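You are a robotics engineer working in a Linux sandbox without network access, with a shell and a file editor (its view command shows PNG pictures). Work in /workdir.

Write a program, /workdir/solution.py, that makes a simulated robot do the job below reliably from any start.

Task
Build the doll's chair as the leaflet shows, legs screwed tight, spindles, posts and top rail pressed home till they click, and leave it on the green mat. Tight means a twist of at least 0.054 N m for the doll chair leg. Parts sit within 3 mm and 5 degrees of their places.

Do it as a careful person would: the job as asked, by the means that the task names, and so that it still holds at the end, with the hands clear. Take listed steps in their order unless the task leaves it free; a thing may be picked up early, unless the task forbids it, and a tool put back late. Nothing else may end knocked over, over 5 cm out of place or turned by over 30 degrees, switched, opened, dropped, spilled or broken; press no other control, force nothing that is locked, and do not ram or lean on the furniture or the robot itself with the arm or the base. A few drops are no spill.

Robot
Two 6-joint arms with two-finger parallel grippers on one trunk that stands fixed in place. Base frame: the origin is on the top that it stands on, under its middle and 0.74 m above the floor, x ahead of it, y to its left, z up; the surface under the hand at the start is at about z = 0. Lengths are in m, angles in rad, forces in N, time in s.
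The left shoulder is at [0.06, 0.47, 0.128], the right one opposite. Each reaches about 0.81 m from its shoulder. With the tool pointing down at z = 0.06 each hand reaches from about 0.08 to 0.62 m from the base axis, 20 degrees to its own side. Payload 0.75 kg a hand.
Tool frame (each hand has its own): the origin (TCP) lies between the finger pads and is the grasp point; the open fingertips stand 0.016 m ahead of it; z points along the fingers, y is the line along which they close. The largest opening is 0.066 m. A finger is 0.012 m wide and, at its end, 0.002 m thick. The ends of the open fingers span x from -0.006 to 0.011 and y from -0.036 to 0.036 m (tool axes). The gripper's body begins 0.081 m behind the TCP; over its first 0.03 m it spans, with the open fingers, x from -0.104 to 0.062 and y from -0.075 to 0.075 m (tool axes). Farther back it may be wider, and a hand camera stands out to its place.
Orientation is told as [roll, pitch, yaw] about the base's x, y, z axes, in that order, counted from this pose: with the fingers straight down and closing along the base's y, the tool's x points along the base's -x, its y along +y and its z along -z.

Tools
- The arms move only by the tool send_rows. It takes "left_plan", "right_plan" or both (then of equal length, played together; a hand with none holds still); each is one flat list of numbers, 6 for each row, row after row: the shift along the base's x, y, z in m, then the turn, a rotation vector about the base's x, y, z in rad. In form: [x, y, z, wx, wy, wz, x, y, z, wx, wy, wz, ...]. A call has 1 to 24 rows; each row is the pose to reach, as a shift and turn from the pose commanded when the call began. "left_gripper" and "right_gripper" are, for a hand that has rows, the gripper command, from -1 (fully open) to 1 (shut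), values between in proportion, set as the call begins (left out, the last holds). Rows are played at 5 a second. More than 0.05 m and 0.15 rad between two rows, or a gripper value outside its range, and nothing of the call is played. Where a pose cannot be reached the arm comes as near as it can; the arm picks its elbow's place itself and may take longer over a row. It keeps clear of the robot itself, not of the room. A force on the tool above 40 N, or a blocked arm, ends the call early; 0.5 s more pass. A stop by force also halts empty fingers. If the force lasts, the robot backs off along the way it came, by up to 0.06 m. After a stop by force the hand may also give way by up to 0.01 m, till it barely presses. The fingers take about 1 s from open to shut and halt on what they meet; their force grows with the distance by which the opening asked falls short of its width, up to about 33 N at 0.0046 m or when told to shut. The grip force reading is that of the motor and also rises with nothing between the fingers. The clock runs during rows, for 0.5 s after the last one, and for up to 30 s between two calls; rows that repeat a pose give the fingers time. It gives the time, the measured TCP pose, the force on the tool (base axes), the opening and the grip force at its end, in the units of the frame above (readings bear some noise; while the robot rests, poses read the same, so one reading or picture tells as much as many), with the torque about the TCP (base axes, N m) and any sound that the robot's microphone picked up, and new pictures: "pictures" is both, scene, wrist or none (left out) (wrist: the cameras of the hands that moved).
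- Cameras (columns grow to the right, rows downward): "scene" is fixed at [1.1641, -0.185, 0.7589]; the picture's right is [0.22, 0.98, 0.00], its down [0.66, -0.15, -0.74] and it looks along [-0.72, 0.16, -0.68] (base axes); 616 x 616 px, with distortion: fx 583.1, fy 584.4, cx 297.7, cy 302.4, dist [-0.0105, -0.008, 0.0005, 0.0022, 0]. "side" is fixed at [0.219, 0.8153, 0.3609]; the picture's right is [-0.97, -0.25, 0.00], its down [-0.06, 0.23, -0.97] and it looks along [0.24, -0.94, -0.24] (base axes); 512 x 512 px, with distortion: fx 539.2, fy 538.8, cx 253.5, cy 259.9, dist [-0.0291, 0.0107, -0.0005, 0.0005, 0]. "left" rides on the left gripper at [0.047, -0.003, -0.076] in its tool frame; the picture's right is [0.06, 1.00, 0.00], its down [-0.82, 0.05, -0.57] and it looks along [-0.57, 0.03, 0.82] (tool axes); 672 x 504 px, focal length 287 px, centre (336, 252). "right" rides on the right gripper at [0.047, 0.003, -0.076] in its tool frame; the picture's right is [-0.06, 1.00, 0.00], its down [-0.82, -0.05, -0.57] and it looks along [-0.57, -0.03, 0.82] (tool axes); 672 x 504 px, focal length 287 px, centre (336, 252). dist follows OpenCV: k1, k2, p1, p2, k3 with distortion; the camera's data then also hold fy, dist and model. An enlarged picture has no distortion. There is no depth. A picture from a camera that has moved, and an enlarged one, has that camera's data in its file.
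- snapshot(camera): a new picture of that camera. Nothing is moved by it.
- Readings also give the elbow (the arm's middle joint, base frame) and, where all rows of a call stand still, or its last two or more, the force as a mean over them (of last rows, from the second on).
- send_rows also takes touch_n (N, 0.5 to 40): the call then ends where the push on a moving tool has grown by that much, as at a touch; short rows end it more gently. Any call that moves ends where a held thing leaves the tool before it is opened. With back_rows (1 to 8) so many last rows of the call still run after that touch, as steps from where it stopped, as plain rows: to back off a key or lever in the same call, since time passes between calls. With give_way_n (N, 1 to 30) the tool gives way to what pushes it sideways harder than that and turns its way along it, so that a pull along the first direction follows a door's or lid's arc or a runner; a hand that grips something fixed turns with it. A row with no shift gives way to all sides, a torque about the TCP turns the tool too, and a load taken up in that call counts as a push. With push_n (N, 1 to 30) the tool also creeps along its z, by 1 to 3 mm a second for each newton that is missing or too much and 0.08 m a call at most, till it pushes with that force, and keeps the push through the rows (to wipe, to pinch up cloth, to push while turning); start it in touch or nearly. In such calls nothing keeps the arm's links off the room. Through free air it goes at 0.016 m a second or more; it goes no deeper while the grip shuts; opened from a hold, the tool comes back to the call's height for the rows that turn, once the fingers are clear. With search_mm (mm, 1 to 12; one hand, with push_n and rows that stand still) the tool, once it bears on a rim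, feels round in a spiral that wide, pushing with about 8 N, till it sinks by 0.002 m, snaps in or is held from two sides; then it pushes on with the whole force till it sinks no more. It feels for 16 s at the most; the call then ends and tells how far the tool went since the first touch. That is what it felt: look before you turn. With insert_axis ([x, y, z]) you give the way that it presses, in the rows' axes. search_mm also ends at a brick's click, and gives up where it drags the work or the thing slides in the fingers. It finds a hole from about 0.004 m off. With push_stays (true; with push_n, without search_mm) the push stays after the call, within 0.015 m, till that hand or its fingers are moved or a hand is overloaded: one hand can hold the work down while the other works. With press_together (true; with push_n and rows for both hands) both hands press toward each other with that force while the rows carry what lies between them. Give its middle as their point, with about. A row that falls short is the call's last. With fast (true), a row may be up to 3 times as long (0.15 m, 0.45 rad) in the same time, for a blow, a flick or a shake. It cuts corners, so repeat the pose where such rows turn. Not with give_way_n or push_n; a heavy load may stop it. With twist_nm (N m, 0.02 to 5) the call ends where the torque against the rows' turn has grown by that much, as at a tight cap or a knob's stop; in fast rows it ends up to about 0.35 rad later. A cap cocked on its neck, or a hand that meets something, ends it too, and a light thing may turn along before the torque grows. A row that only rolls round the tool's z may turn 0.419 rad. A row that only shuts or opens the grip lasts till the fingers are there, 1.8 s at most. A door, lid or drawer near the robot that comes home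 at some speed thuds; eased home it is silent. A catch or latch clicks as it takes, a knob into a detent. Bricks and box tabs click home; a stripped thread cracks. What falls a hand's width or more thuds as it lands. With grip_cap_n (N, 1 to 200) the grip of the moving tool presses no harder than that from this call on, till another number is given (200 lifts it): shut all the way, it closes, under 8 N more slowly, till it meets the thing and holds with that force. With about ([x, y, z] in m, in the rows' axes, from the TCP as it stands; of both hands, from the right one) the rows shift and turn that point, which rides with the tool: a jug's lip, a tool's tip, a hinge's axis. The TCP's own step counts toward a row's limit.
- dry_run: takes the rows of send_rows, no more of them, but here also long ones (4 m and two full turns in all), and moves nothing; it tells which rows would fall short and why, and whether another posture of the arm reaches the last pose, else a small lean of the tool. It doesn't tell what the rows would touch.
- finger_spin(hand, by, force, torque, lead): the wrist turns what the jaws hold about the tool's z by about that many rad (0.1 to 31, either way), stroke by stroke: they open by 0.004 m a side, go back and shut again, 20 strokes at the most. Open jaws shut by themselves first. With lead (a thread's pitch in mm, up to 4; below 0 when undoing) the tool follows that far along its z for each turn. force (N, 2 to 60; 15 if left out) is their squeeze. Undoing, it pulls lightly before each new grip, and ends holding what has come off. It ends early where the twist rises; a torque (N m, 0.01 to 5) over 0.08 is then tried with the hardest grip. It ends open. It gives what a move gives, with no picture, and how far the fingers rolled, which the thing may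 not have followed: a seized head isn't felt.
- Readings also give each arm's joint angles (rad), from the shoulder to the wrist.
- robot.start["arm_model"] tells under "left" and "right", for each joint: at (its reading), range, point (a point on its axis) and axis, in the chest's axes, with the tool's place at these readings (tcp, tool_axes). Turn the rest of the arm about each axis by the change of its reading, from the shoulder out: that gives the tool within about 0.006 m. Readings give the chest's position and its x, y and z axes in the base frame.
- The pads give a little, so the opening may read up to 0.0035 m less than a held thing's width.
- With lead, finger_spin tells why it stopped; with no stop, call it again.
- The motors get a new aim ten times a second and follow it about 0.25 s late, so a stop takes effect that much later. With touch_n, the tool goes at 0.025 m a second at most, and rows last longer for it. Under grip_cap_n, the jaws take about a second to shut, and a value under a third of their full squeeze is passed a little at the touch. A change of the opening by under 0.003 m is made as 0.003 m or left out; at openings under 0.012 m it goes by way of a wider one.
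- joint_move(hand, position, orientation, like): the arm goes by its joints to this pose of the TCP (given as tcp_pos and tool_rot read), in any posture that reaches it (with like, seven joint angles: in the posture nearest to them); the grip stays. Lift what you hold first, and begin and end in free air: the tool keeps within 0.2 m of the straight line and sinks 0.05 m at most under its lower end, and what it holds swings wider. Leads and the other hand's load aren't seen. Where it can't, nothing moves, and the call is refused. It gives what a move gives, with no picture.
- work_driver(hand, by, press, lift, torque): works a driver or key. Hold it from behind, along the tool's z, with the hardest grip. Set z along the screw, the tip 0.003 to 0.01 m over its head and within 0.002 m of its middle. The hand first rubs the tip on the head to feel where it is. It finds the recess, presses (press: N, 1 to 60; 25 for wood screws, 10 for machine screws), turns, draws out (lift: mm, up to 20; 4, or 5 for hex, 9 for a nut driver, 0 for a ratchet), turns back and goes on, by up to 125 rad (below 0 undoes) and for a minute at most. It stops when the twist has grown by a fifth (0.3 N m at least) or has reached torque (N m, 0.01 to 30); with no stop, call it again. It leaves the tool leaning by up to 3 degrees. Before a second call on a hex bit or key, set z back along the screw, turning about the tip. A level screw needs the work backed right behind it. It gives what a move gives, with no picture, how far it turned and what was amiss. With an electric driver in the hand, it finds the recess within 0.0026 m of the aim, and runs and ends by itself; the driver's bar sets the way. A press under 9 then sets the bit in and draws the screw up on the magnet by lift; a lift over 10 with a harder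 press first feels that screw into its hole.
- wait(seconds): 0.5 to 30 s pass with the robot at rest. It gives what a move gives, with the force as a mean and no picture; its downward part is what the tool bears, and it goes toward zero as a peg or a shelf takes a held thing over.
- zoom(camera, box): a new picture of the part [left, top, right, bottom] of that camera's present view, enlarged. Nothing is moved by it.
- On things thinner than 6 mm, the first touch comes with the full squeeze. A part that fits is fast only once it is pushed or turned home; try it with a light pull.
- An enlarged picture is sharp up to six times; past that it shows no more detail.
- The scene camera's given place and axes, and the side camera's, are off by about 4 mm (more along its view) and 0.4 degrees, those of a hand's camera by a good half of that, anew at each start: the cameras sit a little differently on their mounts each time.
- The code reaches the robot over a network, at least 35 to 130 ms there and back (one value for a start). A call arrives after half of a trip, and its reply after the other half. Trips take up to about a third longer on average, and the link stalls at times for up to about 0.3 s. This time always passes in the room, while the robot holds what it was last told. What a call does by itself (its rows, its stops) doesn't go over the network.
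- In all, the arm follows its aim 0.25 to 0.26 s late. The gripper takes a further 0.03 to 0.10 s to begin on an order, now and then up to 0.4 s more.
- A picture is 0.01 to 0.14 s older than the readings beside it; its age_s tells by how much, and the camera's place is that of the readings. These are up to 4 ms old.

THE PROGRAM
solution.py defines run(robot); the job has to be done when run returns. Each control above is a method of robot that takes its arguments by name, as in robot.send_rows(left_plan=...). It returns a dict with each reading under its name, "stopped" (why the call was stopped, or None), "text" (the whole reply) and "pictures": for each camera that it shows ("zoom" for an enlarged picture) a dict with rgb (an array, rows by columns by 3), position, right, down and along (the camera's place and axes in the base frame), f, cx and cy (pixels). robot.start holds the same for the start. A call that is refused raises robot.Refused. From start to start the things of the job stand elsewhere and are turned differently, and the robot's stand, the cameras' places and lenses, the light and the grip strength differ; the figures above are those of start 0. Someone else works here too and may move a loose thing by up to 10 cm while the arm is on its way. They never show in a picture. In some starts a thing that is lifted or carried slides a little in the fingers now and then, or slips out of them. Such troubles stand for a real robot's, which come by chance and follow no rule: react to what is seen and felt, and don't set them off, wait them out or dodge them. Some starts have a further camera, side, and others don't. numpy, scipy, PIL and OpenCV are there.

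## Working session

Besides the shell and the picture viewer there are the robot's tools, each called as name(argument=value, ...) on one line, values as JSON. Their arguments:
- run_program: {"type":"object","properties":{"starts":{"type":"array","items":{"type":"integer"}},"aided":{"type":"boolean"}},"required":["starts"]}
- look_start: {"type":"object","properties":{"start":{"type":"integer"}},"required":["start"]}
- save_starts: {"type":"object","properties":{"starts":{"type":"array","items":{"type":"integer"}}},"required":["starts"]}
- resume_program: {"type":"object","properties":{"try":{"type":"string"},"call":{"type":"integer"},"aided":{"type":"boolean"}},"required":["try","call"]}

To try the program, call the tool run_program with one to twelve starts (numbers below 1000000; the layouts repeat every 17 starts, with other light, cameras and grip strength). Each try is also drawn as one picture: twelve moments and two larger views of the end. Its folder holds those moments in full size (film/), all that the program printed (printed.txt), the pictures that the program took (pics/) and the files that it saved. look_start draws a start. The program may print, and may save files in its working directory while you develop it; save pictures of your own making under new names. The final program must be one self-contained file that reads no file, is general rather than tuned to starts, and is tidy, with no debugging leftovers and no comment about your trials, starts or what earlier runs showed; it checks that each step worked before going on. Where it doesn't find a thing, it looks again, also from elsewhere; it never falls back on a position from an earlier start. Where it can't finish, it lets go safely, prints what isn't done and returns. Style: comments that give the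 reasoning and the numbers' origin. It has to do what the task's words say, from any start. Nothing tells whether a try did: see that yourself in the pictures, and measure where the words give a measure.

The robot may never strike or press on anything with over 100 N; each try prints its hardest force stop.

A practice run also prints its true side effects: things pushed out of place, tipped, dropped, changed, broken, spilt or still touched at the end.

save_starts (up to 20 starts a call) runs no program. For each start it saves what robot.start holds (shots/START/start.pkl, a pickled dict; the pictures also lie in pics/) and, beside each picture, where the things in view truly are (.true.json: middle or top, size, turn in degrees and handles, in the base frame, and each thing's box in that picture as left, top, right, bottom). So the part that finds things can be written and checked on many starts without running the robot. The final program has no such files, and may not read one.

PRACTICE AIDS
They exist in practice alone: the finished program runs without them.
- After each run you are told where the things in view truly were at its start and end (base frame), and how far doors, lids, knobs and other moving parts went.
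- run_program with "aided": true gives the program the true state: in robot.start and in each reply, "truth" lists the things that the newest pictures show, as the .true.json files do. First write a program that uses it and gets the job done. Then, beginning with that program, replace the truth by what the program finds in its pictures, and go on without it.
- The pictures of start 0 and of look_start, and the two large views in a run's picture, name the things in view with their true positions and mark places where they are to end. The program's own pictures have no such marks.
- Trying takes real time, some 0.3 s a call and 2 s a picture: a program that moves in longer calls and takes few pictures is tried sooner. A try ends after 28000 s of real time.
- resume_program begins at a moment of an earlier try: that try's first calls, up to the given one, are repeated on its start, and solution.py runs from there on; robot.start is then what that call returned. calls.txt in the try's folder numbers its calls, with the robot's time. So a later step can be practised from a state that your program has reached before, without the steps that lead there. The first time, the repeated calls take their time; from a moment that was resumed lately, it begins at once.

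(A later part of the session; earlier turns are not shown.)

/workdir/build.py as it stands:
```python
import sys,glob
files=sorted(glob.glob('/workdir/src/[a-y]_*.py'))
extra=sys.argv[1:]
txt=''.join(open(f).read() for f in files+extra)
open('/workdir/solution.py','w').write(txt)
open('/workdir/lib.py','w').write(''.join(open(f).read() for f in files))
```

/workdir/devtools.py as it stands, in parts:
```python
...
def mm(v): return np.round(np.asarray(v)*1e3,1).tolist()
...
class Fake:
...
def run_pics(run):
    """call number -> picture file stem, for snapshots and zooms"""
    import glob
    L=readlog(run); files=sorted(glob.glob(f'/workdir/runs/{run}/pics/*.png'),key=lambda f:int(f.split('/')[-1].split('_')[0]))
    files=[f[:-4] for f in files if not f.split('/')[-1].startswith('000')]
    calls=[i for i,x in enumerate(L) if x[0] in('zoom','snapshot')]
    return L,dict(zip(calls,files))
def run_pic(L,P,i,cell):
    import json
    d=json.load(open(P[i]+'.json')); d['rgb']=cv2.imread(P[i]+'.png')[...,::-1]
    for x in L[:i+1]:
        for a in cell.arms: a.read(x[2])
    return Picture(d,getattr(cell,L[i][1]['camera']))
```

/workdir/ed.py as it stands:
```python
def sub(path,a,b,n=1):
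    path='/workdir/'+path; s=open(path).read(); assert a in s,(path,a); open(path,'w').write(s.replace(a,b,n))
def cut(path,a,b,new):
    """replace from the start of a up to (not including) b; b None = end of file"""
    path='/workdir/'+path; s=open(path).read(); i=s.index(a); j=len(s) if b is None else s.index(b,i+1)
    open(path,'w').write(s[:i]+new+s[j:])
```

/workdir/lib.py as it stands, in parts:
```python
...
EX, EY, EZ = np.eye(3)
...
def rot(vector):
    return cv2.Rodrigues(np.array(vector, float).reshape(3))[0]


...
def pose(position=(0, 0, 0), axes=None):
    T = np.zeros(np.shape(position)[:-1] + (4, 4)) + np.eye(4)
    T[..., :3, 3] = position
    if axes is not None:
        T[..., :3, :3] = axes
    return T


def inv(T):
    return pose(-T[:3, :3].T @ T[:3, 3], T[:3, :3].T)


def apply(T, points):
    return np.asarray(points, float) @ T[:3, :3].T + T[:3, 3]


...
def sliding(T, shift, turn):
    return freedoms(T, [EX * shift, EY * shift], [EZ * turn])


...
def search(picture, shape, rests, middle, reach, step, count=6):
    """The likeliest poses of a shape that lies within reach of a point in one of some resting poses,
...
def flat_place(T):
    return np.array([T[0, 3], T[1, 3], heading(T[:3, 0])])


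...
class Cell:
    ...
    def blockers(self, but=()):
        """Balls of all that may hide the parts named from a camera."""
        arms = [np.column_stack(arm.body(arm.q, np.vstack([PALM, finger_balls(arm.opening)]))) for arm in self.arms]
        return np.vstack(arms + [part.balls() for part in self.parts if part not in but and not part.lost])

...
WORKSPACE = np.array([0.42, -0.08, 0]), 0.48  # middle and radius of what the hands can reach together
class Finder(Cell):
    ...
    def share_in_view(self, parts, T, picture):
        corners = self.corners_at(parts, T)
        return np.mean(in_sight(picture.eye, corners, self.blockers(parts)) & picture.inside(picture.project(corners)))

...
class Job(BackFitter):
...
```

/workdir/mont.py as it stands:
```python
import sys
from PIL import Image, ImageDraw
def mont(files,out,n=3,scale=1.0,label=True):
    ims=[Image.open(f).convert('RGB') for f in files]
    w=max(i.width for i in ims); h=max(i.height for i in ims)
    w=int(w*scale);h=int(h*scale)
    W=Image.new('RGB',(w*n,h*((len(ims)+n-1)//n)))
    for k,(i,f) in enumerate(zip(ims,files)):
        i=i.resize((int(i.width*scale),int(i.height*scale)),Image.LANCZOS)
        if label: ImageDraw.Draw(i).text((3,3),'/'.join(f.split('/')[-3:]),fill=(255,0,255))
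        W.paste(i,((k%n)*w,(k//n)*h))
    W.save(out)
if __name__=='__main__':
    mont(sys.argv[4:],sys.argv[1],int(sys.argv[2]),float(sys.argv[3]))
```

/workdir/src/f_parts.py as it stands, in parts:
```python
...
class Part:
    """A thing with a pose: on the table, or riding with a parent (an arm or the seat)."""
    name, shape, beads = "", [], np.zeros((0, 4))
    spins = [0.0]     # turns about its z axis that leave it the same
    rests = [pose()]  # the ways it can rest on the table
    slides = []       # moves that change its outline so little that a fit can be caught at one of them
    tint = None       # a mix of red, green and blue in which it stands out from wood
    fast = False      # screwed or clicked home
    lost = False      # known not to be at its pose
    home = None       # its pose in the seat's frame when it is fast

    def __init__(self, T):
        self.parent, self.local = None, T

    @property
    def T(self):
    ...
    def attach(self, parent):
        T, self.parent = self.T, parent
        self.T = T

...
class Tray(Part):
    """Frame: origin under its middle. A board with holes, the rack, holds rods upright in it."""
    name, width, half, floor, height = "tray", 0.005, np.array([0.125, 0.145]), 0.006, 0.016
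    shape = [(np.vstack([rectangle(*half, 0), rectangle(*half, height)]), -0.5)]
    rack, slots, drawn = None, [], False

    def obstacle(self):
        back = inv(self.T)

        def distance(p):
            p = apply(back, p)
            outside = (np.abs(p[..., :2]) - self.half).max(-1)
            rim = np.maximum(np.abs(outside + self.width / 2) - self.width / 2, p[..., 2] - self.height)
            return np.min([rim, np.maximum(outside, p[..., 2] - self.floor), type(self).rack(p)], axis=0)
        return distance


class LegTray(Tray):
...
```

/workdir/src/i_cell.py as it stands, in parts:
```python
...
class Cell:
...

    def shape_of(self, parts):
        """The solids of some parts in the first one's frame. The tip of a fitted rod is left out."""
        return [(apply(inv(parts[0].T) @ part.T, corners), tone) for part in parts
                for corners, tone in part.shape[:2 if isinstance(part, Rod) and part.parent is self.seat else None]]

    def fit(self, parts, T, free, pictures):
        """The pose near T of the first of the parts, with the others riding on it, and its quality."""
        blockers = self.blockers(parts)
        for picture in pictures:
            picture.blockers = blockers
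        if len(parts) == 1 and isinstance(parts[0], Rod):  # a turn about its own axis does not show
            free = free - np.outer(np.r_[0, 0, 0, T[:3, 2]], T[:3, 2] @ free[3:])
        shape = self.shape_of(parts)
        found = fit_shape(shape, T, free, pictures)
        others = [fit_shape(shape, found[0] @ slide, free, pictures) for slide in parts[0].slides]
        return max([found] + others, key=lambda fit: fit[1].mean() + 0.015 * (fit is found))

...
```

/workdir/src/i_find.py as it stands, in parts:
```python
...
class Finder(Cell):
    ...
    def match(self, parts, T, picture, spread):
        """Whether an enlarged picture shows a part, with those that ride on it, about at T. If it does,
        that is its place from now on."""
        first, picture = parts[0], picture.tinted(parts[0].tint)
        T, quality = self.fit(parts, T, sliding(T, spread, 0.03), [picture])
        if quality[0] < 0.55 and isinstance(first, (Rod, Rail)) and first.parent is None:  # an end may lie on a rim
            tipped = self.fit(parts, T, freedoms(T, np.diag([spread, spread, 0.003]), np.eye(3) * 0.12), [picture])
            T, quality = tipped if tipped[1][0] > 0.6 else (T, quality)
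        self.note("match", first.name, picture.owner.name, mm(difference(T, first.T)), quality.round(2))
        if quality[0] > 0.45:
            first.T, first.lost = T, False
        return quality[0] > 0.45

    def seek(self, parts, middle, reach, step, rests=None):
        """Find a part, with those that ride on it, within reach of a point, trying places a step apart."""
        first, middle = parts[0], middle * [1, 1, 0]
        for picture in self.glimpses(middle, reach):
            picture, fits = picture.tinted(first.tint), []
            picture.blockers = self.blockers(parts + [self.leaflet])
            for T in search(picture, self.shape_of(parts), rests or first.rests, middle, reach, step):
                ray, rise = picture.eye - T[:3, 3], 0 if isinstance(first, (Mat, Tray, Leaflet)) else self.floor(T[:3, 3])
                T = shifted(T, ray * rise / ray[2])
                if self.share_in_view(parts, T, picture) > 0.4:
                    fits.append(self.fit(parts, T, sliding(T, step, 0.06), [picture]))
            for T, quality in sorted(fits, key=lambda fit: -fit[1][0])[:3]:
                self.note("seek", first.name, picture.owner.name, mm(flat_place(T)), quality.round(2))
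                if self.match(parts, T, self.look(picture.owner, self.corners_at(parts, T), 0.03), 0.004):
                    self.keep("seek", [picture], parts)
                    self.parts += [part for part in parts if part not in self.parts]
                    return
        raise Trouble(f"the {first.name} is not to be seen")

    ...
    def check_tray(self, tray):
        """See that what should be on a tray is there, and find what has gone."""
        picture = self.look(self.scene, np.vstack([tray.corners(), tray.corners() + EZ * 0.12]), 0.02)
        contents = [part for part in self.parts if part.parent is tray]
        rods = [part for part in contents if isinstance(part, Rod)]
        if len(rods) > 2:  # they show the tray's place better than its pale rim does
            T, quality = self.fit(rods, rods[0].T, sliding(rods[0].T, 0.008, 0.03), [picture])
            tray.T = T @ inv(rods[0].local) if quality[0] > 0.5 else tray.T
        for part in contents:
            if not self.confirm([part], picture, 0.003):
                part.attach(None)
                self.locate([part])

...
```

run_program(starts=[0,1,3,6,10,16])

```text
start 0: the program ran to its end; ended at 174 s after 93 calls; force stops 0; side effects: none; picture: runs/039_start0/film.png
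truly, at the start (base frame, m): green mat top [0.434, -0.086, 0.005], turned 139.0 degrees; doll chair seat middle [0.434, -0.086, 0.016], turned 139.0 degrees; doll chair leg middle [0.743, -0.251, 0.074], turned 139.0 degrees; doll chair leg middle [0.675, -0.192, 0.074], turned 139.0 degrees; doll chair leg middle [0.694, -0.308, 0.074], turned 139.0 degrees; doll chair leg middle [0.626, -0.249, 0.074], turned 139.0 degrees; corner post middle [0.261, 0.074, 0.069], turned 145.0 degrees; thin spindle middle [0.325, 0.139, 0.069], turned 145.0 degrees; thin spindle middle [0.284, 0.167, 0.069], turned 145.0 degrees; thin spindle middle [0.212, 0.108, 0.069], turned 145.0 degrees; thin spindle middle [0.243, 0.196, 0.069], turned 145.0 degrees; thin spindle middle [0.202, 0.225, 0.069], turned 145.0 degrees; corner post middle [0.163, 0.142, 0.069], turned 145.0 degrees; top rail middle [0.602, -0.345, 0.021], turned 139.0 degrees; spindle tray middle [0.223, 0.124, 0.008], turned 145.0 degrees; leaflet middle [0.189, -0.297, 0.133], turned 144.0 degrees
truly, at the end (base frame, m): green mat top [0.434, -0.086, 0.005], turned 139.0 degrees; doll chair seat middle [0.434, -0.086, 0.016], turned 139.0 degrees; doll chair leg middle [0.743, -0.251, 0.074], turned 139.0 degrees; doll chair leg middle [0.675, -0.192, 0.074], turned 139.0 degrees; doll chair leg middle [0.694, -0.308, 0.074], turned 139.0 degrees; doll chair leg middle [0.626, -0.249, 0.074], turned 139.0 degrees; corner post middle [0.261, 0.074, 0.069], turned 145.0 degrees; thin spindle middle [0.325, 0.139, 0.069], turned 145.0 degrees; thin spindle middle [0.284, 0.167, 0.069], turned 145.0 degrees; thin spindle middle [0.212, 0.108, 0.069], turned 145.0 degrees; thin spindle middle [0.243,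 0.196, 0.069], turned 145.0 degrees; thin spindle middle [0.202, 0.225, 0.069], turned 145.0 degrees; corner post middle [0.163, 0.142, 0.069], turned 145.0 degrees; top rail middle [0.602, -0.345, 0.021], turned 139.0 degrees; leaflet middle [0.189, -0.297, 0.133], turned 144.0 degrees; leg tray middle [0.653, -0.286, 0.008], turned 139.0 degrees
[('leaflet', [186.6, -296.6, 0.0]), ('mat', [433.8, -86.4, 0.0]), ('seat', [431.8, -85.8, 16.0]), ('tray', [745.6, -269.6, 0.0]), ('tray', [220.8, 124.9, 0.0]), ('rail', [586.2, -355.2, 15.0])] 167.6

start 1: the program ran to its end; ended at 151 s after 80 calls; force stops 0; side effects: none; picture: runs/039_start1/film.png
truly, at the start (base frame, m): green mat top [0.386, -0.073, 0.005], turned -130.0 degrees; doll chair seat middle [0.386, -0.073, 0.016], turned -130.0 degrees; doll chair leg middle [0.732, -0.221, 0.074], turned 150.0 degrees; doll chair leg middle [0.654, -0.175, 0.074], turned 150.0 degrees; doll chair leg middle [0.694, -0.285, 0.074], turned 150.0 degrees; doll chair leg middle [0.616, -0.24, 0.074], turned 150.0 degrees; corner post middle [0.235, 0.073, 0.069], turned 129.0 degrees; thin spindle middle [0.315, 0.117, 0.069], turned 129.0 degrees; thin spindle middle [0.283, 0.156, 0.069], turned 129.0 degrees; thin spindle middle [0.197, 0.12, 0.069], turned 129.0 degrees; thin spindle middle [0.252, 0.195, 0.069], turned 129.0 degrees; thin spindle middle [0.221, 0.235, 0.069], turned 129.0 degrees; corner post middle [0.16, 0.167, 0.069], turned 129.0 degrees; top rail middle [0.61, -0.339, 0.021], turned 150.0 degrees; green mat middle [0.386, -0.073, 0.003], turned -130.0 degrees; spindle tray middle [0.213, 0.132, 0.008], turned 129.0 degrees
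truly, at the end (base frame, m): green mat top [0.386, -0.073, 0.005], turned -130.0 degrees; doll chair seat middle [0.386, -0.073, 0.016], turned -130.0 degrees; doll chair leg middle [0.732, -0.221, 0.074], turned 150.0 degrees; doll chair leg middle [0.654, -0.175, 0.074], turned 150.0 degrees; doll chair leg middle [0.694, -0.285, 0.074], turned 150.0 degrees; doll chair leg middle [0.616, -0.24, 0.074], turned 150.0 degrees; corner post middle [0.235, 0.073, 0.069], turned 129.0 degrees; thin spindle middle [0.315, 0.117, 0.069], turned 129.0 degrees; thin spindle middle [0.283, 0.156, 0.069], turned 129.0 degrees; thin spindle middle [0.197, 0.12, 0.069], turned 129.0 degrees; thin spindle middle [0.252, 0.195, 0.069], turned 129.0 degrees; thin spindle middle [0.221, 0.235, 0.069], turned 129.0 degrees; corner post middle [0.16, 0.167, 0.069], turned 129.0 degrees; top rail middle [0.61, -0.339, 0.021], turned 150.0 degrees; leaflet middle [0.174, -0.245, 0.133], turned 136.0 degrees; leg tray middle [0.65, -0.271, 0.008], turned 150.0 degrees
[('leaflet', [172.6, -245.6, 0.0]), ('mat', [389.5, -74.9, 0.0]), ('seat', [385.7, -73.2, 16.0]), ('tray', [648.0, -274.5, 0.0]), ('tray', [212.7, 131.8, 0.0]), ('rail', [602.8, -350.4, 21.0])] 150.1

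start 3: the program ran to its end; ended at 165 s after 78 calls; force stops 0; side effects: none; picture: runs/039_start3/film.png
truly, at the start (base frame, m): green mat top [0.435, -0.071, 0.005], turned -62.0 degrees; doll chair seat middle [0.435, -0.071, 0.016], turned -62.0 degrees; doll chair leg middle [0.753, -0.268, 0.074], turned 136.0 degrees; doll chair leg middle [0.688, -0.205, 0.074], turned 136.0 degrees; doll chair leg middle [0.701, -0.322, 0.074], turned 136.0 degrees; doll chair leg middle [0.636, -0.259, 0.074], turned 136.0 degrees; corner post middle [0.247, 0.079, 0.069], turned 128.0 degrees; thin spindle middle [0.328, 0.122, 0.069], turned 128.0 degrees; thin spindle middle [0.297, 0.162, 0.069], turned 128.0 degrees; thin spindle middle [0.211, 0.127, 0.069], turned 128.0 degrees; thin spindle middle [0.267, 0.202, 0.069], turned 128.0 degrees; thin spindle middle [0.236, 0.241, 0.069], turned 128.0 degrees; corner post middle [0.174, 0.175, 0.069], turned 128.0 degrees; top rail middle [0.579, -0.38, 0.021], turned 124.0 degrees; leaflet middle [0.165, -0.247, 0.133], turned 126.0 degrees; green mat middle [0.435, -0.071, 0.003], turned -62.0 degrees
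truly, at the end (base frame, m): green mat top [0.435, -0.071, 0.005], turned -62.0 degrees; doll chair seat middle [0.435, -0.071, 0.016], turned -62.0 degrees; doll chair leg middle [0.753, -0.268, 0.074], turned 136.0 degrees; doll chair leg middle [0.688, -0.205, 0.074], turned 136.0 degrees; doll chair leg middle [0.701, -0.322, 0.074], turned 136.0 degrees; doll chair leg middle [0.636, -0.259, 0.074], turned 136.0 degrees; corner post middle [0.247, 0.079, 0.069], turned 128.0 degrees; thin spindle middle [0.328, 0.122, 0.069], turned 128.0 degrees; thin spindle middle [0.297, 0.162, 0.069], turned 128.0 degrees; thin spindle middle [0.211, 0.127, 0.069], turned 128.0 degrees; thin spindle middle [0.267, 0.202, 0.069], turned 128.0 degrees; thin spindle middle [0.236, 0.241, 0.069], turned 128.0 degrees; corner post middle [0.174, 0.175, 0.069], turned 128.0 degrees; top rail middle [0.579, -0.38, 0.021], turned 124.0 degrees; leaflet middle [0.165, -0.247, 0.133], turned 126.0 degrees; leg tray middle [0.661, -0.298, 0.008], turned 136.0 degrees
[('leaflet', [167.1, -245.5, 0.0]), ('mat', [439.7, -71.0, 0.0]), ('seat', [437.8, -70.3, 16.0]), ('tray', [662.6, -298.1, 0.0]), ('tray', [228.9, 140.3, 0.0]), ('rail', [571.7, -385.7, 21.0])] 163.3

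start 6: the program ran to its end; ended at 154 s after 78 calls; force stops 0; side effects: none; picture: runs/039_start6/film.png
truly, at the start (base frame, m): green mat top [0.444, -0.053, 0.005], turned 147.0 degrees; doll chair seat middle [0.444, -0.053, 0.016], turned 147.0 degrees; doll chair leg middle [0.73, -0.24, 0.074], turned 132.0 degrees; doll chair leg middle [0.67, -0.173, 0.074], turned 132.0 degrees; doll chair leg middle [0.674, -0.29, 0.074], turned 132.0 degrees; doll chair leg middle [0.614, -0.223, 0.074], turned 132.0 degrees; corner post middle [0.247, 0.076, 0.069], turned 134.0 degrees; thin spindle middle [0.322, 0.128, 0.069], turned 134.0 degrees; thin spindle middle [0.287, 0.164, 0.069], turned 134.0 degrees; thin spindle middle [0.205, 0.119, 0.069], turned 134.0 degrees; thin spindle middle [0.252, 0.199, 0.069], turned 134.0 degrees; thin spindle middle [0.217, 0.235, 0.069], turned 134.0 degrees; corner post middle [0.163, 0.162, 0.069], turned 134.0 degrees; top rail middle [0.578, -0.316, 0.021], turned 132.0 degrees; spindle tray middle [0.219, 0.133, 0.008], turned 134.0 degrees; green mat middle [0.444, -0.053, 0.003], turned 147.0 degrees
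truly, at the end (base frame, m): green mat top [0.444, -0.053, 0.005], turned 147.0 degrees; doll chair seat middle [0.444, -0.053, 0.016], turned 147.0 degrees; doll chair leg middle [0.73, -0.24, 0.074], turned 132.0 degrees; doll chair leg middle [0.67, -0.173, 0.074], turned 132.0 degrees; doll chair leg middle [0.674, -0.29, 0.074], turned 132.0 degrees; doll chair leg middle [0.614, -0.223, 0.074], turned 132.0 degrees; corner post middle [0.247, 0.076, 0.069], turned 134.0 degrees; thin spindle middle [0.322, 0.128, 0.069], turned 134.0 degrees; thin spindle middle [0.287, 0.164, 0.069], turned 134.0 degrees; thin spindle middle [0.205, 0.119, 0.069], turned 134.0 degrees; thin spindle middle [0.252, 0.199, 0.069], turned 134.0 degrees; thin spindle middle [0.217, 0.235, 0.069], turned 134.0 degrees; corner post middle [0.163, 0.162, 0.069], turned 134.0 degrees; top rail middle [0.578, -0.316, 0.021], turned 132.0 degrees; leaflet middle [0.19, -0.293, 0.133], turned 148.0 degrees; leg tray middle [0.637, -0.263, 0.008], turned 132.0 degrees
[('leaflet', [183.5, -292.7, 0.0]), ('mat', [440.2, -52.3, 0.0]), ('seat', [438.0, -52.4, 16.0]), ('tray', [629.7, -264.3, 0.0]), ('tray', [213.5, 133.7, 0.0]), ('rail', [562.9, -323.5, 21.0])] 153.1

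start 10: the program ran to its end; ended at 154 s after 78 calls; force stops 0; side effects: none; picture: runs/039_start10/film.png
truly, at the start (base frame, m): green mat top [0.485, -0.085, 0.005], turned -157.0 degrees; doll chair seat middle [0.485, -0.085, 0.016], turned -157.0 degrees; doll chair leg middle [0.776, -0.278, 0.074], turned 145.0 degrees; doll chair leg middle [0.702, -0.227, 0.074], turned 145.0 degrees; doll chair leg middle [0.734, -0.34, 0.074], turned 145.0 degrees; doll chair leg middle [0.66, -0.288, 0.074], turned 145.0 degrees; corner post middle [0.293, 0.046, 0.069], turned 135.0 degrees; thin spindle middle [0.368, 0.099, 0.069], turned 135.0 degrees; thin spindle middle [0.332, 0.134, 0.069], turned 135.0 degrees; thin spindle middle [0.251, 0.088, 0.069], turned 135.0 degrees; thin spindle middle [0.297, 0.17, 0.069], turned 135.0 degrees; thin spindle middle [0.262, 0.205, 0.069], turned 135.0 degrees; corner post middle [0.209, 0.131, 0.069], turned 135.0 degrees; top rail middle [0.632, -0.381, 0.021], turned 122.0 degrees; leaflet middle [0.226, -0.294, 0.133], turned 137.0 degrees; spindle tray middle [0.265, 0.102, 0.008], turned 135.0 degrees
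truly, at the end (base frame, m): green mat top [0.485, -0.085, 0.005], turned -157.0 degrees; doll chair seat middle [0.485, -0.085, 0.016], turned -157.0 degrees; doll chair leg middle [0.776, -0.278, 0.074], turned 145.0 degrees; doll chair leg middle [0.702, -0.227, 0.074], turned 145.0 degrees; doll chair leg middle [0.734, -0.34, 0.074], turned 145.0 degrees; doll chair leg middle [0.66, -0.288, 0.074], turned 145.0 degrees; corner post middle [0.293, 0.046, 0.069], turned 135.0 degrees; thin spindle middle [0.368, 0.099, 0.069], turned 135.0 degrees; thin spindle middle [0.332, 0.134, 0.069], turned 135.0 degrees; thin spindle middle [0.251, 0.088, 0.069], turned 135.0 degrees; thin spindle middle [0.297, 0.17, 0.069], turned 135.0 degrees; thin spindle middle [0.262, 0.205, 0.069], turned 135.0 degrees; corner post middle [0.209, 0.131, 0.069], turned 135.0 degrees; top rail middle [0.632, -0.381, 0.021], turned 122.0 degrees; leaflet middle [0.226, -0.294, 0.133], turned 137.0 degrees; leg tray middle [0.691, -0.322, 0.008], turned 145.0 degrees
[('leaflet', [223.8, -293.6, 0.0]), ('mat', [485.9, -86.3, 0.0]), ('seat', [484.5, -86.2, 16.0]), ('tray', [698.3, -320.5, 0.0]), ('tray', [264.6, 101.3, 0.0]), ('rail', [621.2, -388.3, 21.0])] 152.7

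start 16: the program ran to its end; ended at 145 s after 76 calls; force stops 0; side effects: none; picture: runs/039_start16/film.png
truly, at the start (base frame, m): green mat top [0.439, -0.072, 0.005], turned 35.0 degrees; doll chair seat middle [0.439, -0.072, 0.016], turned 35.0 degrees; doll chair leg middle [0.737, -0.239, 0.074], turned 141.0 degrees; doll chair leg middle [0.667, -0.182, 0.074], turned 141.0 degrees; doll chair leg middle [0.69, -0.297, 0.074], turned 141.0 degrees; doll chair leg middle [0.62, -0.24, 0.074], turned 141.0 degrees; corner post middle [0.233, 0.07, 0.069], turned 132.0 degrees; thin spindle middle [0.309, 0.119, 0.069], turned 132.0 degrees; thin spindle middle [0.276, 0.156, 0.069], turned 132.0 degrees; thin spindle middle [0.192, 0.114, 0.069], turned 132.0 degrees; thin spindle middle [0.242, 0.193, 0.069], turned 132.0 degrees; thin spindle middle [0.208, 0.23, 0.069], turned 132.0 degrees; corner post middle [0.152, 0.158, 0.069], turned 132.0 degrees; top rail middle [0.599, -0.338, 0.021], turned 141.0 degrees; spindle tray middle [0.207, 0.128, 0.008], turned 132.0 degrees; leaflet middle [0.29, -0.344, 0.133], turned 130.0 degrees
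truly, at the end (base frame, m): green mat top [0.439, -0.072, 0.005], turned 35.0 degrees; doll chair seat middle [0.439, -0.072, 0.016], turned 35.0 degrees; doll chair leg middle [0.737, -0.239, 0.074], turned 141.0 degrees; doll chair leg middle [0.667, -0.182, 0.074], turned 141.0 degrees; doll chair leg middle [0.69, -0.297, 0.074], turned 141.0 degrees; doll chair leg middle [0.62, -0.24, 0.074], turned 141.0 degrees; corner post middle [0.233, 0.07, 0.069], turned 132.0 degrees; thin spindle middle [0.309, 0.119, 0.069], turned 132.0 degrees; thin spindle middle [0.276, 0.156, 0.069], turned 132.0 degrees; thin spindle middle [0.192, 0.114, 0.069], turned 132.0 degrees; thin spindle middle [0.242, 0.193, 0.069], turned 132.0 degrees; thin spindle middle [0.208, 0.23, 0.069], turned 132.0 degrees; corner post middle [0.152, 0.158, 0.069], turned 132.0 degrees; top rail middle [0.599, -0.338, 0.021], turned 141.0 degrees; leaflet middle [0.29, -0.344, 0.133], turned 130.0 degrees; leg tray middle [0.649, -0.276, 0.008], turned 141.0 degrees
[('leaflet', [286.5, -342.6, 0.0]), ('mat', [439.0, -72.6, 0.0]), ('seat', [437.5, -71.6, 16.0]), ('tray', [646.4, -279.0, 0.0]), ('tray', [205.5, 127.6, 0.0]), ('rail', [589.1, -346.9, 21.0])] 143.5
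```

```bash
cd /workdir; cat runs/039_start0/notes.txt; ls runs/039_start0; grep -h "match\|seek" runs/039_start{1,3,6,10,16}/notes.txt | grep -v "leg \|spindle\|post"
```

```text
[0 0s] == prepare
[7 16s] seek leaflet scene [190.0, -297.9, 2496.5] [0.81]
[8 16s] match leaflet scene [189.9, -297.9, 0.0, 0.0, 0.0, 2494.8] [0.71]
[9 16s] seek mat scene [436.3, -87.1, -721.2] [0.97]
[10 16s] match mat scene [436.5, -87.5, 0.0, 0.0, 0.0, -720.8] [0.9]
[11 16s] seek seat scene [434.5, -86.5, 2420.0] [0.87]
[12 16s] match seat scene [434.4, -86.6, 0.0, 0.0, 0.0, 2420.2] [0.76]
[13 16s] seek tray scene [664.3, -285.6, 2426.9] [0.56]
[14 16s] match tray scene [665.5, -284.8, 0.0, 0.0, 0.0, 2427.8] [0.44]
[14 16s] seek tray scene [717.8, -212.3, -712.0] [0.46]
[15 16s] match tray scene [715.4, -213.1, 0.0, 0.0, 0.0, -716.6] [0.42]
[15 16s] seek tray scene [217.3, 169.1, 893.1] [0.42]
[16 16s] match tray scene [219.9, 168.7, 0.0, 0.0, 0.0, 876.5] [0.32]
[18 30s] seek tray right [746.8, -270.1, -2429.5] [0.57]
[19 30s] match tray right [745.6, -269.6, 0.0, -0.0, -0.0, -2429.9] [0.49]
[20 30s] seek tray scene [215.9, 126.9, 2533.2] [0.6]
[21 30s] match tray scene [215.3, 126.8, 0.0, 0.0, 0.0, 2532.9] [0.57]
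[22 30s] seek rail scene [589.5, -355.8, 2427.5] [0.9]
[23 30s] match rail scene [588.8, -355.4, 15.0, 0.0, 0.0, 2422.8] [0.7]
[24 30s] match seat scene [0.0, 0.0, 0.0, 0.0, -0.0, 0.0] [0.76]
[49 96s] calibrated left 10 [0.1, 0.5, 0.8, 0.5, 0.8, 1.1, 1.0, 0.5, 0.7, 0.4, 0.5]
[50 96s] match seat scene [0.1, 0.1, 0.0, 0.0, -0.0, -0.7] [0.76]
[79 168s] calibrated right 10 [0.1, 0.5, 0.8, 0.5, 0.8, 1.1, 1.0, 0.5, 0.7, 0.4, 0.5, 0.1, 0.9, 0.7, 0.2, 0.4, 0.7, 0.9, 0.7, 0.5, 0.8, 0.7]
[80 168s] match leaflet scene [-3.3, 1.3, 0.0, 0.0, 0.0, 1.4] [0.77]
[81 168s] match mat scene [-2.7, 1.1, 0.0, 0.0, 0.0, -1.7] [0.95]
[82 168s] match leg scene [-1.6, 1.2, 0.0, 0.0, 0.0, 0.0] [0.14]
[83 168s] match leg scene [17.2, -15.9, 0.0, 0.0, 0.0, 0.0] [0.11]
[84 168s] seek leg scene [672.6, -191.7, 1570.8] [0.87]
[85 168s] match leg scene [-48.6, -17.7, -1.0, -0.0, -0.0, -2282.5] [0.73]
[85 168s] match leg scene [-0.9, -7.0, 0.0, 0.0, 0.0, 0.0] [0.17]
[86 168s] match leg scene [-6.6, -15.6, 0.0, 0.0, 0.0, 0.0] [0.32]
[87 168s] seek leg scene [741.3, -250.7, 0.0] [0.86]
[88 168s] match leg scene [-29.7, -19.8, -1.0, 0.0, 0.0, 2429.9] [0.69]
[88 168s] match leg scene [-1.0, -11.8, 0.0, 0.0, 0.0, 0.0] [0.54]
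[88 168s] match leg scene [-1.6, -7.2, 0.0, 0.0, 0.0, 0.0] [0.16]
[89 168s] match leg scene [-11.8, -17.7, 0.0, 0.0, 0.0, 0.0] [0.69]
[89 168s] match rail scene [-2.6, 0.2, 0.0, 0.0, 0.0, 3.3] [0.89]
[90 168s] match leg scene [0.0, -0.0, 0.0, 0.0, 0.0, 0.0] [0.73]
[91 168s] match leg scene [-0.0, -0.0, 0.0, 0.0, 0.0, 0.0] [0.69]
[92 168s] match leg scene [-0.0, -0.0, 0.0, 0.0, 0.0, 0.0] [0.69]
[93 168s] match spindle scene [-0.0, -0.0, 0.0, 0.0, 0.0, 0.0] [0.79]
[93 168s] match spindle scene [0.0, -0.0, 0.0, 0.0, 0.0, 0.0] [0.81]
[93 168s] match spindle scene [-0.0, 0.0, 0.0, 0.0, 0.0, 0.0] [0.78]
[93 168s] match spindle scene [-0.0, 0.0, 0.0, 0.0, 0.0, 0.0] [0.76]
[93 168s] match post scene [-0.1, 0.0, 0.0, 0.0, 0.0, 0.0] [0.77]
[93 168s] match spindle scene [0.0, -0.0, 0.0, 0.0, 0.0, 0.0] [0.83]
[93 168s] match post scene [-0.1, -0.0, 0.0, 0.0, 0.0, 0.0] [0.8]
calls.txt
film
film.png
k0008_seek.jpg
k0010_seek.jpg
k0012_seek.jpg
k0019_seek.jpg
k0021_seek.jpg
k0023_seek.jpg
k0085_seek.jpg
k0088_seek.jpg
log.pkl
notes.txt
pics
printed.txt
s0093.pkl
solution.py
[7 14s] seek leaflet scene [171.0, -241.1, 2363.4] [0.82]
[8 14s] match leaflet scene [170.1, -240.8, 0.0, 0.0, 0.0, 2363.5] [0.67]
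[9 14s] seek mat scene [385.2, -70.3, 882.0] [0.82]
[10 14s] match mat scene [385.7, -70.7, 0.0, 0.0, 0.0, 880.0] [0.74]
[11 14s] seek seat scene [382.7, -68.9, -2261.4] [0.83]
[12 14s] match seat scene [383.0, -68.5, 0.0, 0.0, -0.0, -2260.3] [0.78]
[13 14s] seek tray scene [648.6, -269.6, 2609.5] [0.6]
[14 14s] match tray scene [646.9, -270.8, 0.0, 0.0, 0.0, 2611.0] [0.52]
[15 14s] seek tray scene [208.2, 136.4, 2240.6] [0.69]
[16 14s] match tray scene [210.3, 135.0, 0.0, 0.0, 0.0, 2243.4] [0.63]
[17 14s] seek rail scene [599.0, -344.8, 2607.2] [0.79]
[18 14s] match rail scene [599.5, -344.9, 21.0, 0.0, 0.0, 2613.8] [0.72]
[19 14s] match seat scene [-0.0, -0.0, 0.0, 0.0, -0.0, 0.2] [0.78]
[48 91s] match seat scene [0.5, -0.1, 0.0, 0.0, -0.0, 1.0] [0.76]
[77 150s] match leaflet scene [2.5, -4.7, 0.0, 0.0, 0.0, -1.4] [0.75]
[78 150s] match mat scene [3.8, -4.3, 0.0, 0.0, 0.0, 0.1] [0.77]
[79 150s] match rail scene [2.3, -1.8, 0.0, 0.0, 0.0, -0.5] [0.79]
[7 16s] seek leaflet scene [169.6, -240.1, 2187.7] [0.83]
[8 16s] match leaflet scene [167.4, -240.5, 0.0, 0.0, 0.0, 2187.8] [0.63]
[9 16s] seek mat scene [438.9, -66.0, 2056.3] [0.95]
[10 16s] match mat scene [438.7, -66.2, 0.0, 0.0, 0.0, 2055.8] [0.88]
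[11 16s] seek seat scene [437.2, -65.3, -1084.0] [0.74]
[12 16s] match seat scene [438.0, -64.6, 0.0, 0.0, -0.0, -1084.7] [0.6]
[13 16s] seek tray scene [664.7, -293.6, 2371.2] [0.63]
[14 16s] match tray scene [664.1, -293.1, 0.0, 0.0, 0.0, 2370.6] [0.55]
[15 16s] seek tray scene [229.9, 144.1, 2225.4] [0.65]
[16 16s] match tray scene [229.8, 143.7, 0.0, 0.0, 0.0, 2226.6] [0.6]
[17 16s] seek rail scene [571.0, -379.3, 2160.8] [0.68]
[18 16s] match rail scene [571.5, -379.8, 21.0, 0.0, 0.0, 2167.6] [0.63]
[19 16s] match seat scene [-0.0, 0.0, 0.0, 0.0, 0.0, -0.5] [0.6]
[46 94s] match seat scene [-0.1, 0.0, 0.0, 0.0, 0.0, 1.9] [0.64]
[75 163s] match leaflet scene [-0.3, -5.0, 0.0, 0.0, 0.0, -7.0] [0.73]
[76 163s] match mat scene [1.0, -4.8, 0.0, 0.0, 0.0, -0.8] [0.96]
[77 163s] match rail scene [1.7, -1.0, 0.0, 0.0, 0.0, -6.0] [0.7]
[7 16s] seek leaflet scene [187.2, -285.9, 2562.7] [0.86]
[8 16s] match leaflet scene [181.6, -284.7, 0.0, 0.0, 0.0, 2580.8] [0.68]
[9 16s] seek mat scene [442.9, -45.5, -571.0] [0.97]
[10 16s] match mat scene [443.5, -45.8, 0.0, 0.0, 0.0, -571.6] [0.88]
[11 16s] seek seat scene [440.8, -45.6, 2570.4] [0.84]
[12 16s] match seat scene [440.8, -45.7, 0.0, 0.0, 0.0, 2570.0] [0.74]
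[13 16s] seek tray scene [634.4, -257.4, 2296.2] [0.62]
[14 16s] match tray scene [631.6, -259.6, 0.0, 0.0, 0.0, 2299.4] [0.48]
[15 16s] seek tray scene [217.2, 141.7, 2334.4] [0.71]
[16 16s] match tray scene [218.9, 141.0, 0.0, 0.0, 0.0, 2338.2] [0.62]
[17 16s] seek rail scene [566.4, -316.7, 2298.9] [0.94]
[18 16s] match rail scene [566.3, -317.2, 21.0, 0.0, 0.0, 2299.4] [0.89]
[19 16s] match seat scene [0.0, 0.0, 0.0, -0.0, -0.0, 0.1] [0.74]
[48 95s] match seat scene [-0.0, 0.0, 0.0, 0.0, 0.0, -0.6] [0.77]
[75 153s] match leaflet scene [1.9, -8.0, 0.0, 0.0, 0.0, -14.4] [0.74]
[76 153s] match mat scene [-3.3, -6.5, 0.0, 0.0, 0.0, 0.9] [0.95]
[77 153s] match rail scene [-1.4, -1.6, 0.0, 0.0, 0.0, -0.6] [0.93]
[7 17s] seek leaflet scene [231.7, -309.4, 2395.6] [0.76]
[8 17s] match leaflet scene [232.5, -310.5, 0.0, 0.0, 0.0, 2392.6] [0.73]
[9 17s] seek mat scene [496.6, -101.1, 403.7] [0.98]
[10 17s] match mat scene [497.0, -100.8, 0.0, 0.0, 0.0, 405.0] [0.87]
[11 17s] seek seat scene [495.0, -101.2, -2735.6] [0.72]
[12 17s] match seat scene [494.8, -101.3, 0.0, -0.0, -0.0, -2736.9] [0.63]
[13 17s] seek tray scene [710.0, -337.1, 2546.5] [0.59]
[14 17s] match tray scene [709.5, -336.1, 0.0, 0.0, 0.0, 2538.9] [0.54]
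[15 17s] seek tray scene [276.5, 86.7, 2361.4] [0.67]
[16 17s] match tray scene [277.5, 86.0, 0.0, 0.0, 0.0, 2363.4] [0.59]
[17 17s] seek rail scene [633.1, -404.2, 2124.8] [0.94]
[18 17s] match rail scene [633.4, -405.3, 21.0, 0.0, 0.0, 2132.1] [0.85]
[19 17s] match seat scene [0.0, -0.0, 0.0, 0.0, 0.0, -0.1] [0.63]
[47 95s] match seat scene [-0.0, -0.3, 0.0, 0.0, 0.0, 0.4] [0.68]
[75 153s] match leaflet scene [-8.8, 16.9, 0.0, 0.0, 0.0, -3.3] [0.75]
[76 153s] match mat scene [-11.1, 14.5, 0.0, 0.0, 0.0, -6.9] [0.97]
[77 153s] match rail scene [-0.5, 0.9, 0.0, 0.0, 0.0, -0.1] [0.92]
[7 17s] seek leaflet scene [279.4, -344.4, 2267.8] [0.83]
[8 17s] match leaflet scene [279.8, -345.0, 0.0, 0.0, 0.0, 2266.3] [0.83]
[9 17s] seek mat scene [436.3, -76.5, 608.7] [0.97]
[10 17s] match mat scene [436.4, -76.5, 0.0, 0.0, 0.0, 608.7] [0.91]
[11 17s] seek seat scene [435.1, -75.7, 604.0] [0.76]
[12 17s] match seat scene [434.7, -75.6, 0.0, 0.0, 0.0, 606.8] [0.59]
[13 17s] seek tray scene [648.4, -284.3, 2456.1] [0.59]
[14 17s] match tray scene [647.7, -283.4, 0.0, 0.0, 0.0, 2455.3] [0.49]
[15 17s] seek tray scene [212.1, 119.8, 2306.6] [0.64]
[16 17s] match tray scene [205.2, 123.3, 0.0, 0.0, 0.0, 2307.8] [0.61]
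[17 17s] seek rail scene [586.0, -351.7, 2451.7] [0.86]
[18 17s] match rail scene [586.0, -351.4, 21.0, 0.0, 0.0, 2454.4] [0.67]
[19 17s] match seat scene [-0.0, 0.0, 0.0, -0.0, -0.0, -0.3] [0.59]
[47 95s] match seat scene [0.1, 0.2, 0.0, 0.0, 0.0, -0.1] [0.62]
[73 144s] match leaflet scene [6.7, 2.4, 0.0, 0.0, 0.0, -3.9] [0.89]
[74 144s] match mat scene [2.6, 3.9, 0.0, 0.0, 0.0, 2.3] [0.95]
[75 144s] match rail scene [4.1, 0.4, 0.0, 0.0, 0.0, -1.9] [0.77]
```

```bash
cd /workdir; ls runs/039_start0/pics | head -40 | tr '\n' ' '; rm -f view/a.png; python3 mont.py view/a.png 3 1 runs/039_start0/k0019_seek.jpg runs/039_start1/k0014_seek.jpg runs/039_start6/k0014_seek.jpg
```

```text
000_left.json 000_left.png 000_right.json 000_right.png 000_scene.json 000_scene.png 000_side.json 000_side.png 009_scene.json 009_scene.png 010_zoom.json 010_zoom.png 011_scene.json 011_scene.png 012_zoom.json 012_zoom.png 013_zoom.json 013_zoom.png 014_zoom.json 014_zoom.png 015_scene.json 015_scene.png 016_zoom.json 016_zoom.png 017_zoom.json 017_zoom.png 018_zoom.json 018_zoom.png 021_right.json 021_right.png 022_zoom.json 022_zoom.png 023_scene.json 023_scene.png 024_zoom.json 024_zoom.png 026_scene.json 026_scene.png 027_zoom.json 027_zoom.png 
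```

View /workdir/view/a.png

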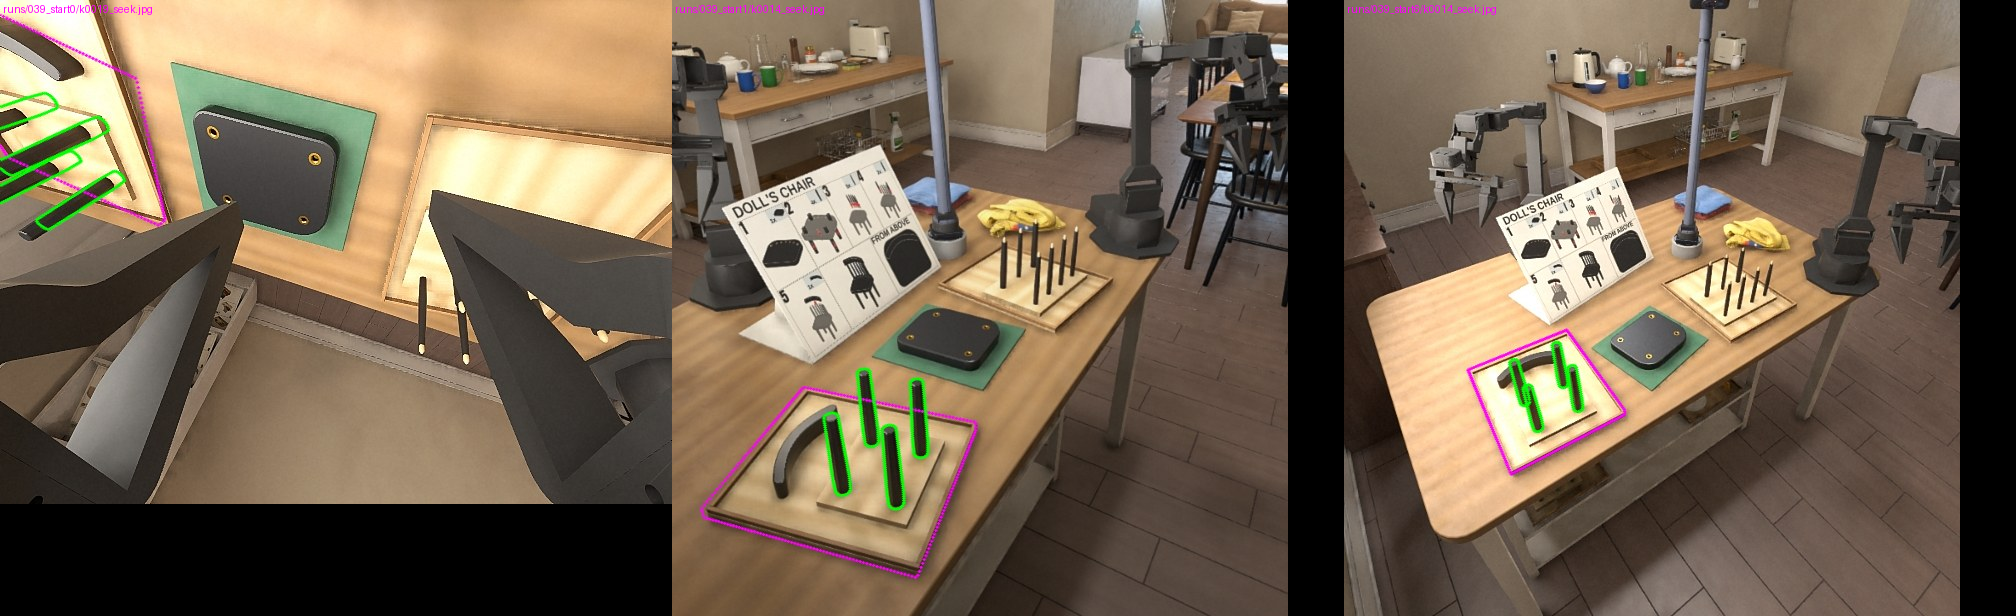

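```bash
cd /workdir; cp -r src old/src_ctx8; python3 - <<'EOF'
from ed import *
sub('src/i_cell.py','''    def shape_of(self, parts):
        """The solids of some parts in the first one's frame. The tip of a fitted rod is left out."""
        return [(apply(inv(parts[0].T) @ part.T, corners), tone) for part in parts
                for corners''','''    def shape_of(self, parts, rims=True):
        """The solids of some parts in the first one's frame. The tip of a fitted rod is left out."""
        return [(apply(inv(parts[0].T) @ part.T, corners), tone) for part in parts if rims or not isinstance(part, Tray)
                for corners''')
sub('src/i_cell.py','''    def fit(self, parts, T, free, pictures):
        """The pose near T of the first of the parts, with the others riding on it, and its quality."""''','''    def fit(self, parts, T, free, pictures, rims=False):
        """The pose near T of the first of the parts, with the others riding on it, and its quality. The
        rods on a tray show its place better than its pale rim does; that only tells which way round it is."""''')
sub('src/i_cell.py','shape = self.shape_of(parts)\n','shape = self.shape_of(parts, rims)\n')
sub('src/i_find.py','''        if quality[0] > 0.45:
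            first.T, first.lost = T, False
        return quality[0] > 0.45''','''        if quality[0] > first.clear:
            first.T, first.lost = T, False
        return quality[0] > first.clear''')
sub('src/i_find.py','''picture) > 0.4:
                    fits.append(self.fit(parts, T, sliding(T, step, 0.06), [picture]))''','''picture) > 0.55:
                    fits.append(self.fit(parts, T, sliding(T, step, 0.06), [picture], True))''')
sub('src/i_find.py','0.03), 0.004):','0.03), 0.006):')
sub('src/i_find.py','''        if len(rods) > 2:  # they show the tray's place better than its pale rim does
            T, quality = self.fit(rods, rods[0].T, sliding(rods[0].T, 0.008, 0.03), [picture])
            tray.T = T @ inv(rods[0].local) if quality[0] > 0.5 else tray.T
''','''        if len(rods) > 2:
            self.match([tray] + rods, tray.T, picture, 0.008)
''')
sub('src/f_parts.py','''    fast = False ''','''    clear = 0.45      # the share of its outline that a picture must show
    fast = False ''')
sub('src/f_parts.py','rack, slots, drawn = None, [], False','rack, slots, drawn, clear = None, [], False, 0.55  # at a wrong yaw two of four legs still fit')
EOF
python3 build.py; cat > t6.py <<'EOF'
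from devtools import *
import glob
for n,call in ((0,14),(1,14),(3,14),(6,14),(10,14),(16,14),(0,15),(0,19)):
    run=f'039_start{n}'; L,P=run_pics(run); c=Job(Fake(n)); pic=run_pic(L,P,call,c)
    import re
    line=[l for l in open(f'runs/{run}/notes.txt') if l.startswith(f'[{call-1} ') and 'seek tray' in l][-1]
    x,y,a=eval(re.search(r'(\[[-0-9., ]+\]) \[',line).group(1))
    tray=LegTray(pose()); rods=[k(pose(p)) for k,p in tray.slots]
    for r in rods: r.attach(tray)
    T=pose([x/1e3,y/1e3,0],rot(EZ*a/1e3))
    T2,q=c.fit([tray]+rods,T,sliding(T,0.006,0.03),[pic])
    print(n,call,mm(flat_place(T)),mm(flat_place(T2)),q.round(2))
EOF
python3 t6.py
```

```text
0 14 [664.3, -285.6, 2426.9] [652.5, -288.2, 2425.9] [0.8]
1 14 [648.6, -269.6, 2609.5] [644.3, -269.1, 2610.0] [0.69]
3 14 [664.7, -293.6, 2371.2] [660.8, -292.8, 2369.4] [0.78]
6 14 [634.4, -257.4, 2296.2] [633.3, -258.0, 2295.5] [0.76]
10 14 [710.0, -337.1, 2546.5] [701.6, -339.9, 2538.8] [0.79]
16 14 [648.4, -284.3, 2456.1] [643.8, -283.4, 2457.2] [0.77]
0 15 [717.8, -212.3, -712.0] [718.1, -212.8, -715.8] [0.81]
0 19 [746.8, -270.1, -2429.5] [743.6, -269.4, -2431.4] [0.55]
```

```bash
cd /workdir; sed -i 's/False, 0.55  # at a wrong/False, 0.58  # at a wrong/' src/f_parts.py; python3 build.py; cat > t6.py <<'EOF'
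from devtools import *
import glob,sys
for d in sorted(glob.glob('runs/03[569]_start*')):
    run=d[5:]; L,P=run_pics(run); r=Fake(0); r.start=L[0][2]; c=Job(r)
    call=[i for i in P if L[i][0]=='snapshot' and L[i][1]['camera']=='scene'][0]; pic=run_pic(L,P,call,c)
    out=[]
    for K in (LegTray,UprightTray):
        tray=K(pose()); rods=[k(pose(p)) for k,p in tray.slots]; parts=[tray]+rods
        for x in rods: x.attach(tray)
        pic.blockers=c.blockers(parts+[c.leaflet]); fits=[]
        for T in search(pic,c.shape_of(parts),tray.rests,WORKSPACE[0],WORKSPACE[1],0.012):
            if c.share_in_view(parts,T,pic)>0.55:
                T1,q=c.fit(parts,T,sliding(T,0.012,0.06),[pic],True); fits.append((round(q[0],2),int(np.degrees(flat_place(T1)[2])),round(c.fit(parts,T1,sliding(T,0.006,0.03),[pic])[1][0],2)))
        out.append(sorted(fits,reverse=True)[:3])
    print(run,out,flush=True)
EOF
time python3 t6.py
```

```text
035_start0 [[(0.56, 139, 0.82), (0.45, -40, 0.82), (0.42, 51, 0.6)], [(0.6, 145, 0.77), (0.6, 145, 0.77), (0.44, -37, 0.57)]]
035_start13 [[(0.6, 129, 0.88), (0.47, -50, 0.88), (0.42, 45, 0.6)], [(0.6, 139, 0.77), (0.58, 139, 0.77), (0.49, 140, 0.66)]]
036_start1 [[(0.6, 149, 0.83), (0.49, -30, 0.83), (0.43, 127, 0.37)], [(0.69, 128, 0.8), (0.4, 137, 0.44), (0.39, -144, 0.45)]]
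036_start12 [[(0.57, 141, 0.81), (0.5, -38, 0.8), (0.4, 44, 0.47)], [(0.68, 134, 0.79), (0.68, 134, 0.79), (0.41, -46, 0.53)]]
036_start14 [[(0.52, 143, 0.81), (0.45, -36, 0.81), (0.41, 43, 0.47)], [(0.66, 132, 0.78), (0.61, 132, 0.77), (0.43, -52, 0.53)]]
036_start15 [[(0.61, 137, 0.85), (0.4, -42, 0.85), (0.39, -42, 0.4)], [(0.63, 128, 0.78), (0.42, 129, 0.48), (0.34, 47, 0.41)]]
036_start16 [[(0.59, 140, 0.87), (0.47, -39, 0.87), (0.38, 37, 0.54)], [(0.64, 132, 0.8), (0.61, 131, 0.8), (0.41, -47, 0.58)]]
036_start17 [[(0.57, 139, 0.88), (0.37, 51, 0.54), (0.34, -120, 0.52)], [(0.63, 145, 0.77), (0.4, -34, 0.56), (0.4, -37, 0.55)]]
036_start2 [[(0.52, 137, 0.86), (0.5, -43, 0.86), (0.45, 35, 0.6)], [(0.58, 129, 0.79), (0.58, 129, 0.79), (0.44, -51, 0.54)]]
036_start27 [[(0.58, 145, 0.85), (0.4, 135, 0.42), (0.38, 45, 0.45)], [(0.68, 135, 0.8), (0.44, 136, 0.48), (0.39, -50, 0.48)]]
036_start5 [[(0.64, 130, 0.84), (0.52, -49, 0.84), (0.43, 43, 0.47)], [(0.67, 132, 0.79), (0.41, 29, 0.51), (0.4, -136, 0.46)]]
036_start6 [[(0.62, 131, 0.84), (0.47, -48, 0.84), (0.43, 134, 0.4)], [(0.71, 133, 0.8), (0.42, -42, 0.53), (0.41, 41, 0.46)]]
036_start8 [[(0.64, 142, 0.82), (0.47, -37, 0.82), (0.39, 38, 0.44)], [(0.69, 128, 0.79), (0.69, 128, 0.79), (0.43, -17, 0.59)]]
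039_start0 [[(0.56, 139, 0.82), (0.46, -40, 0.82), (0.42, 51, 0.6)], [(0.6, 145, 0.77), (0.6, 145, 0.77), (0.44, -37, 0.57)]]
039_start1 [[(0.6, 149, 0.83), (0.49, -30, 0.83), (0.43, 127, 0.37)], [(0.69, 128, 0.8), (0.4, 137, 0.44), (0.39, -144, 0.45)]]
039_start10 [[(0.59, 145, 0.87), (0.45, -34, 0.87), (0.33, 45, 0.39)], [(0.67, 135, 0.78), (0.67, 135, 0.78), (0.44, 133, 0.51)]]
039_start16 [[(0.59, 140, 0.87), (0.47, -39, 0.87), (0.38, 37, 0.54)], [(0.64, 132, 0.8), (0.61, 131, 0.8), (0.4, -47, 0.58)]]
039_start3 [[(0.63, 135, 0.82), (0.51, -44, 0.82), (0.4, 37, 0.47)], [(0.65, 127, 0.78), (0.64, 127, 0.78), (0.4, -58, 0.49)]]
039_start6 [[(0.62, 131, 0.84), (0.47, -48, 0.84), (0.43, 134, 0.4)], [(0.71, 133, 0.8), (0.42, -42, 0.53), (0.41, 41, 0.46)]]
real	2m51.961s
user	2m51.480s
sys	0m0.580s
```

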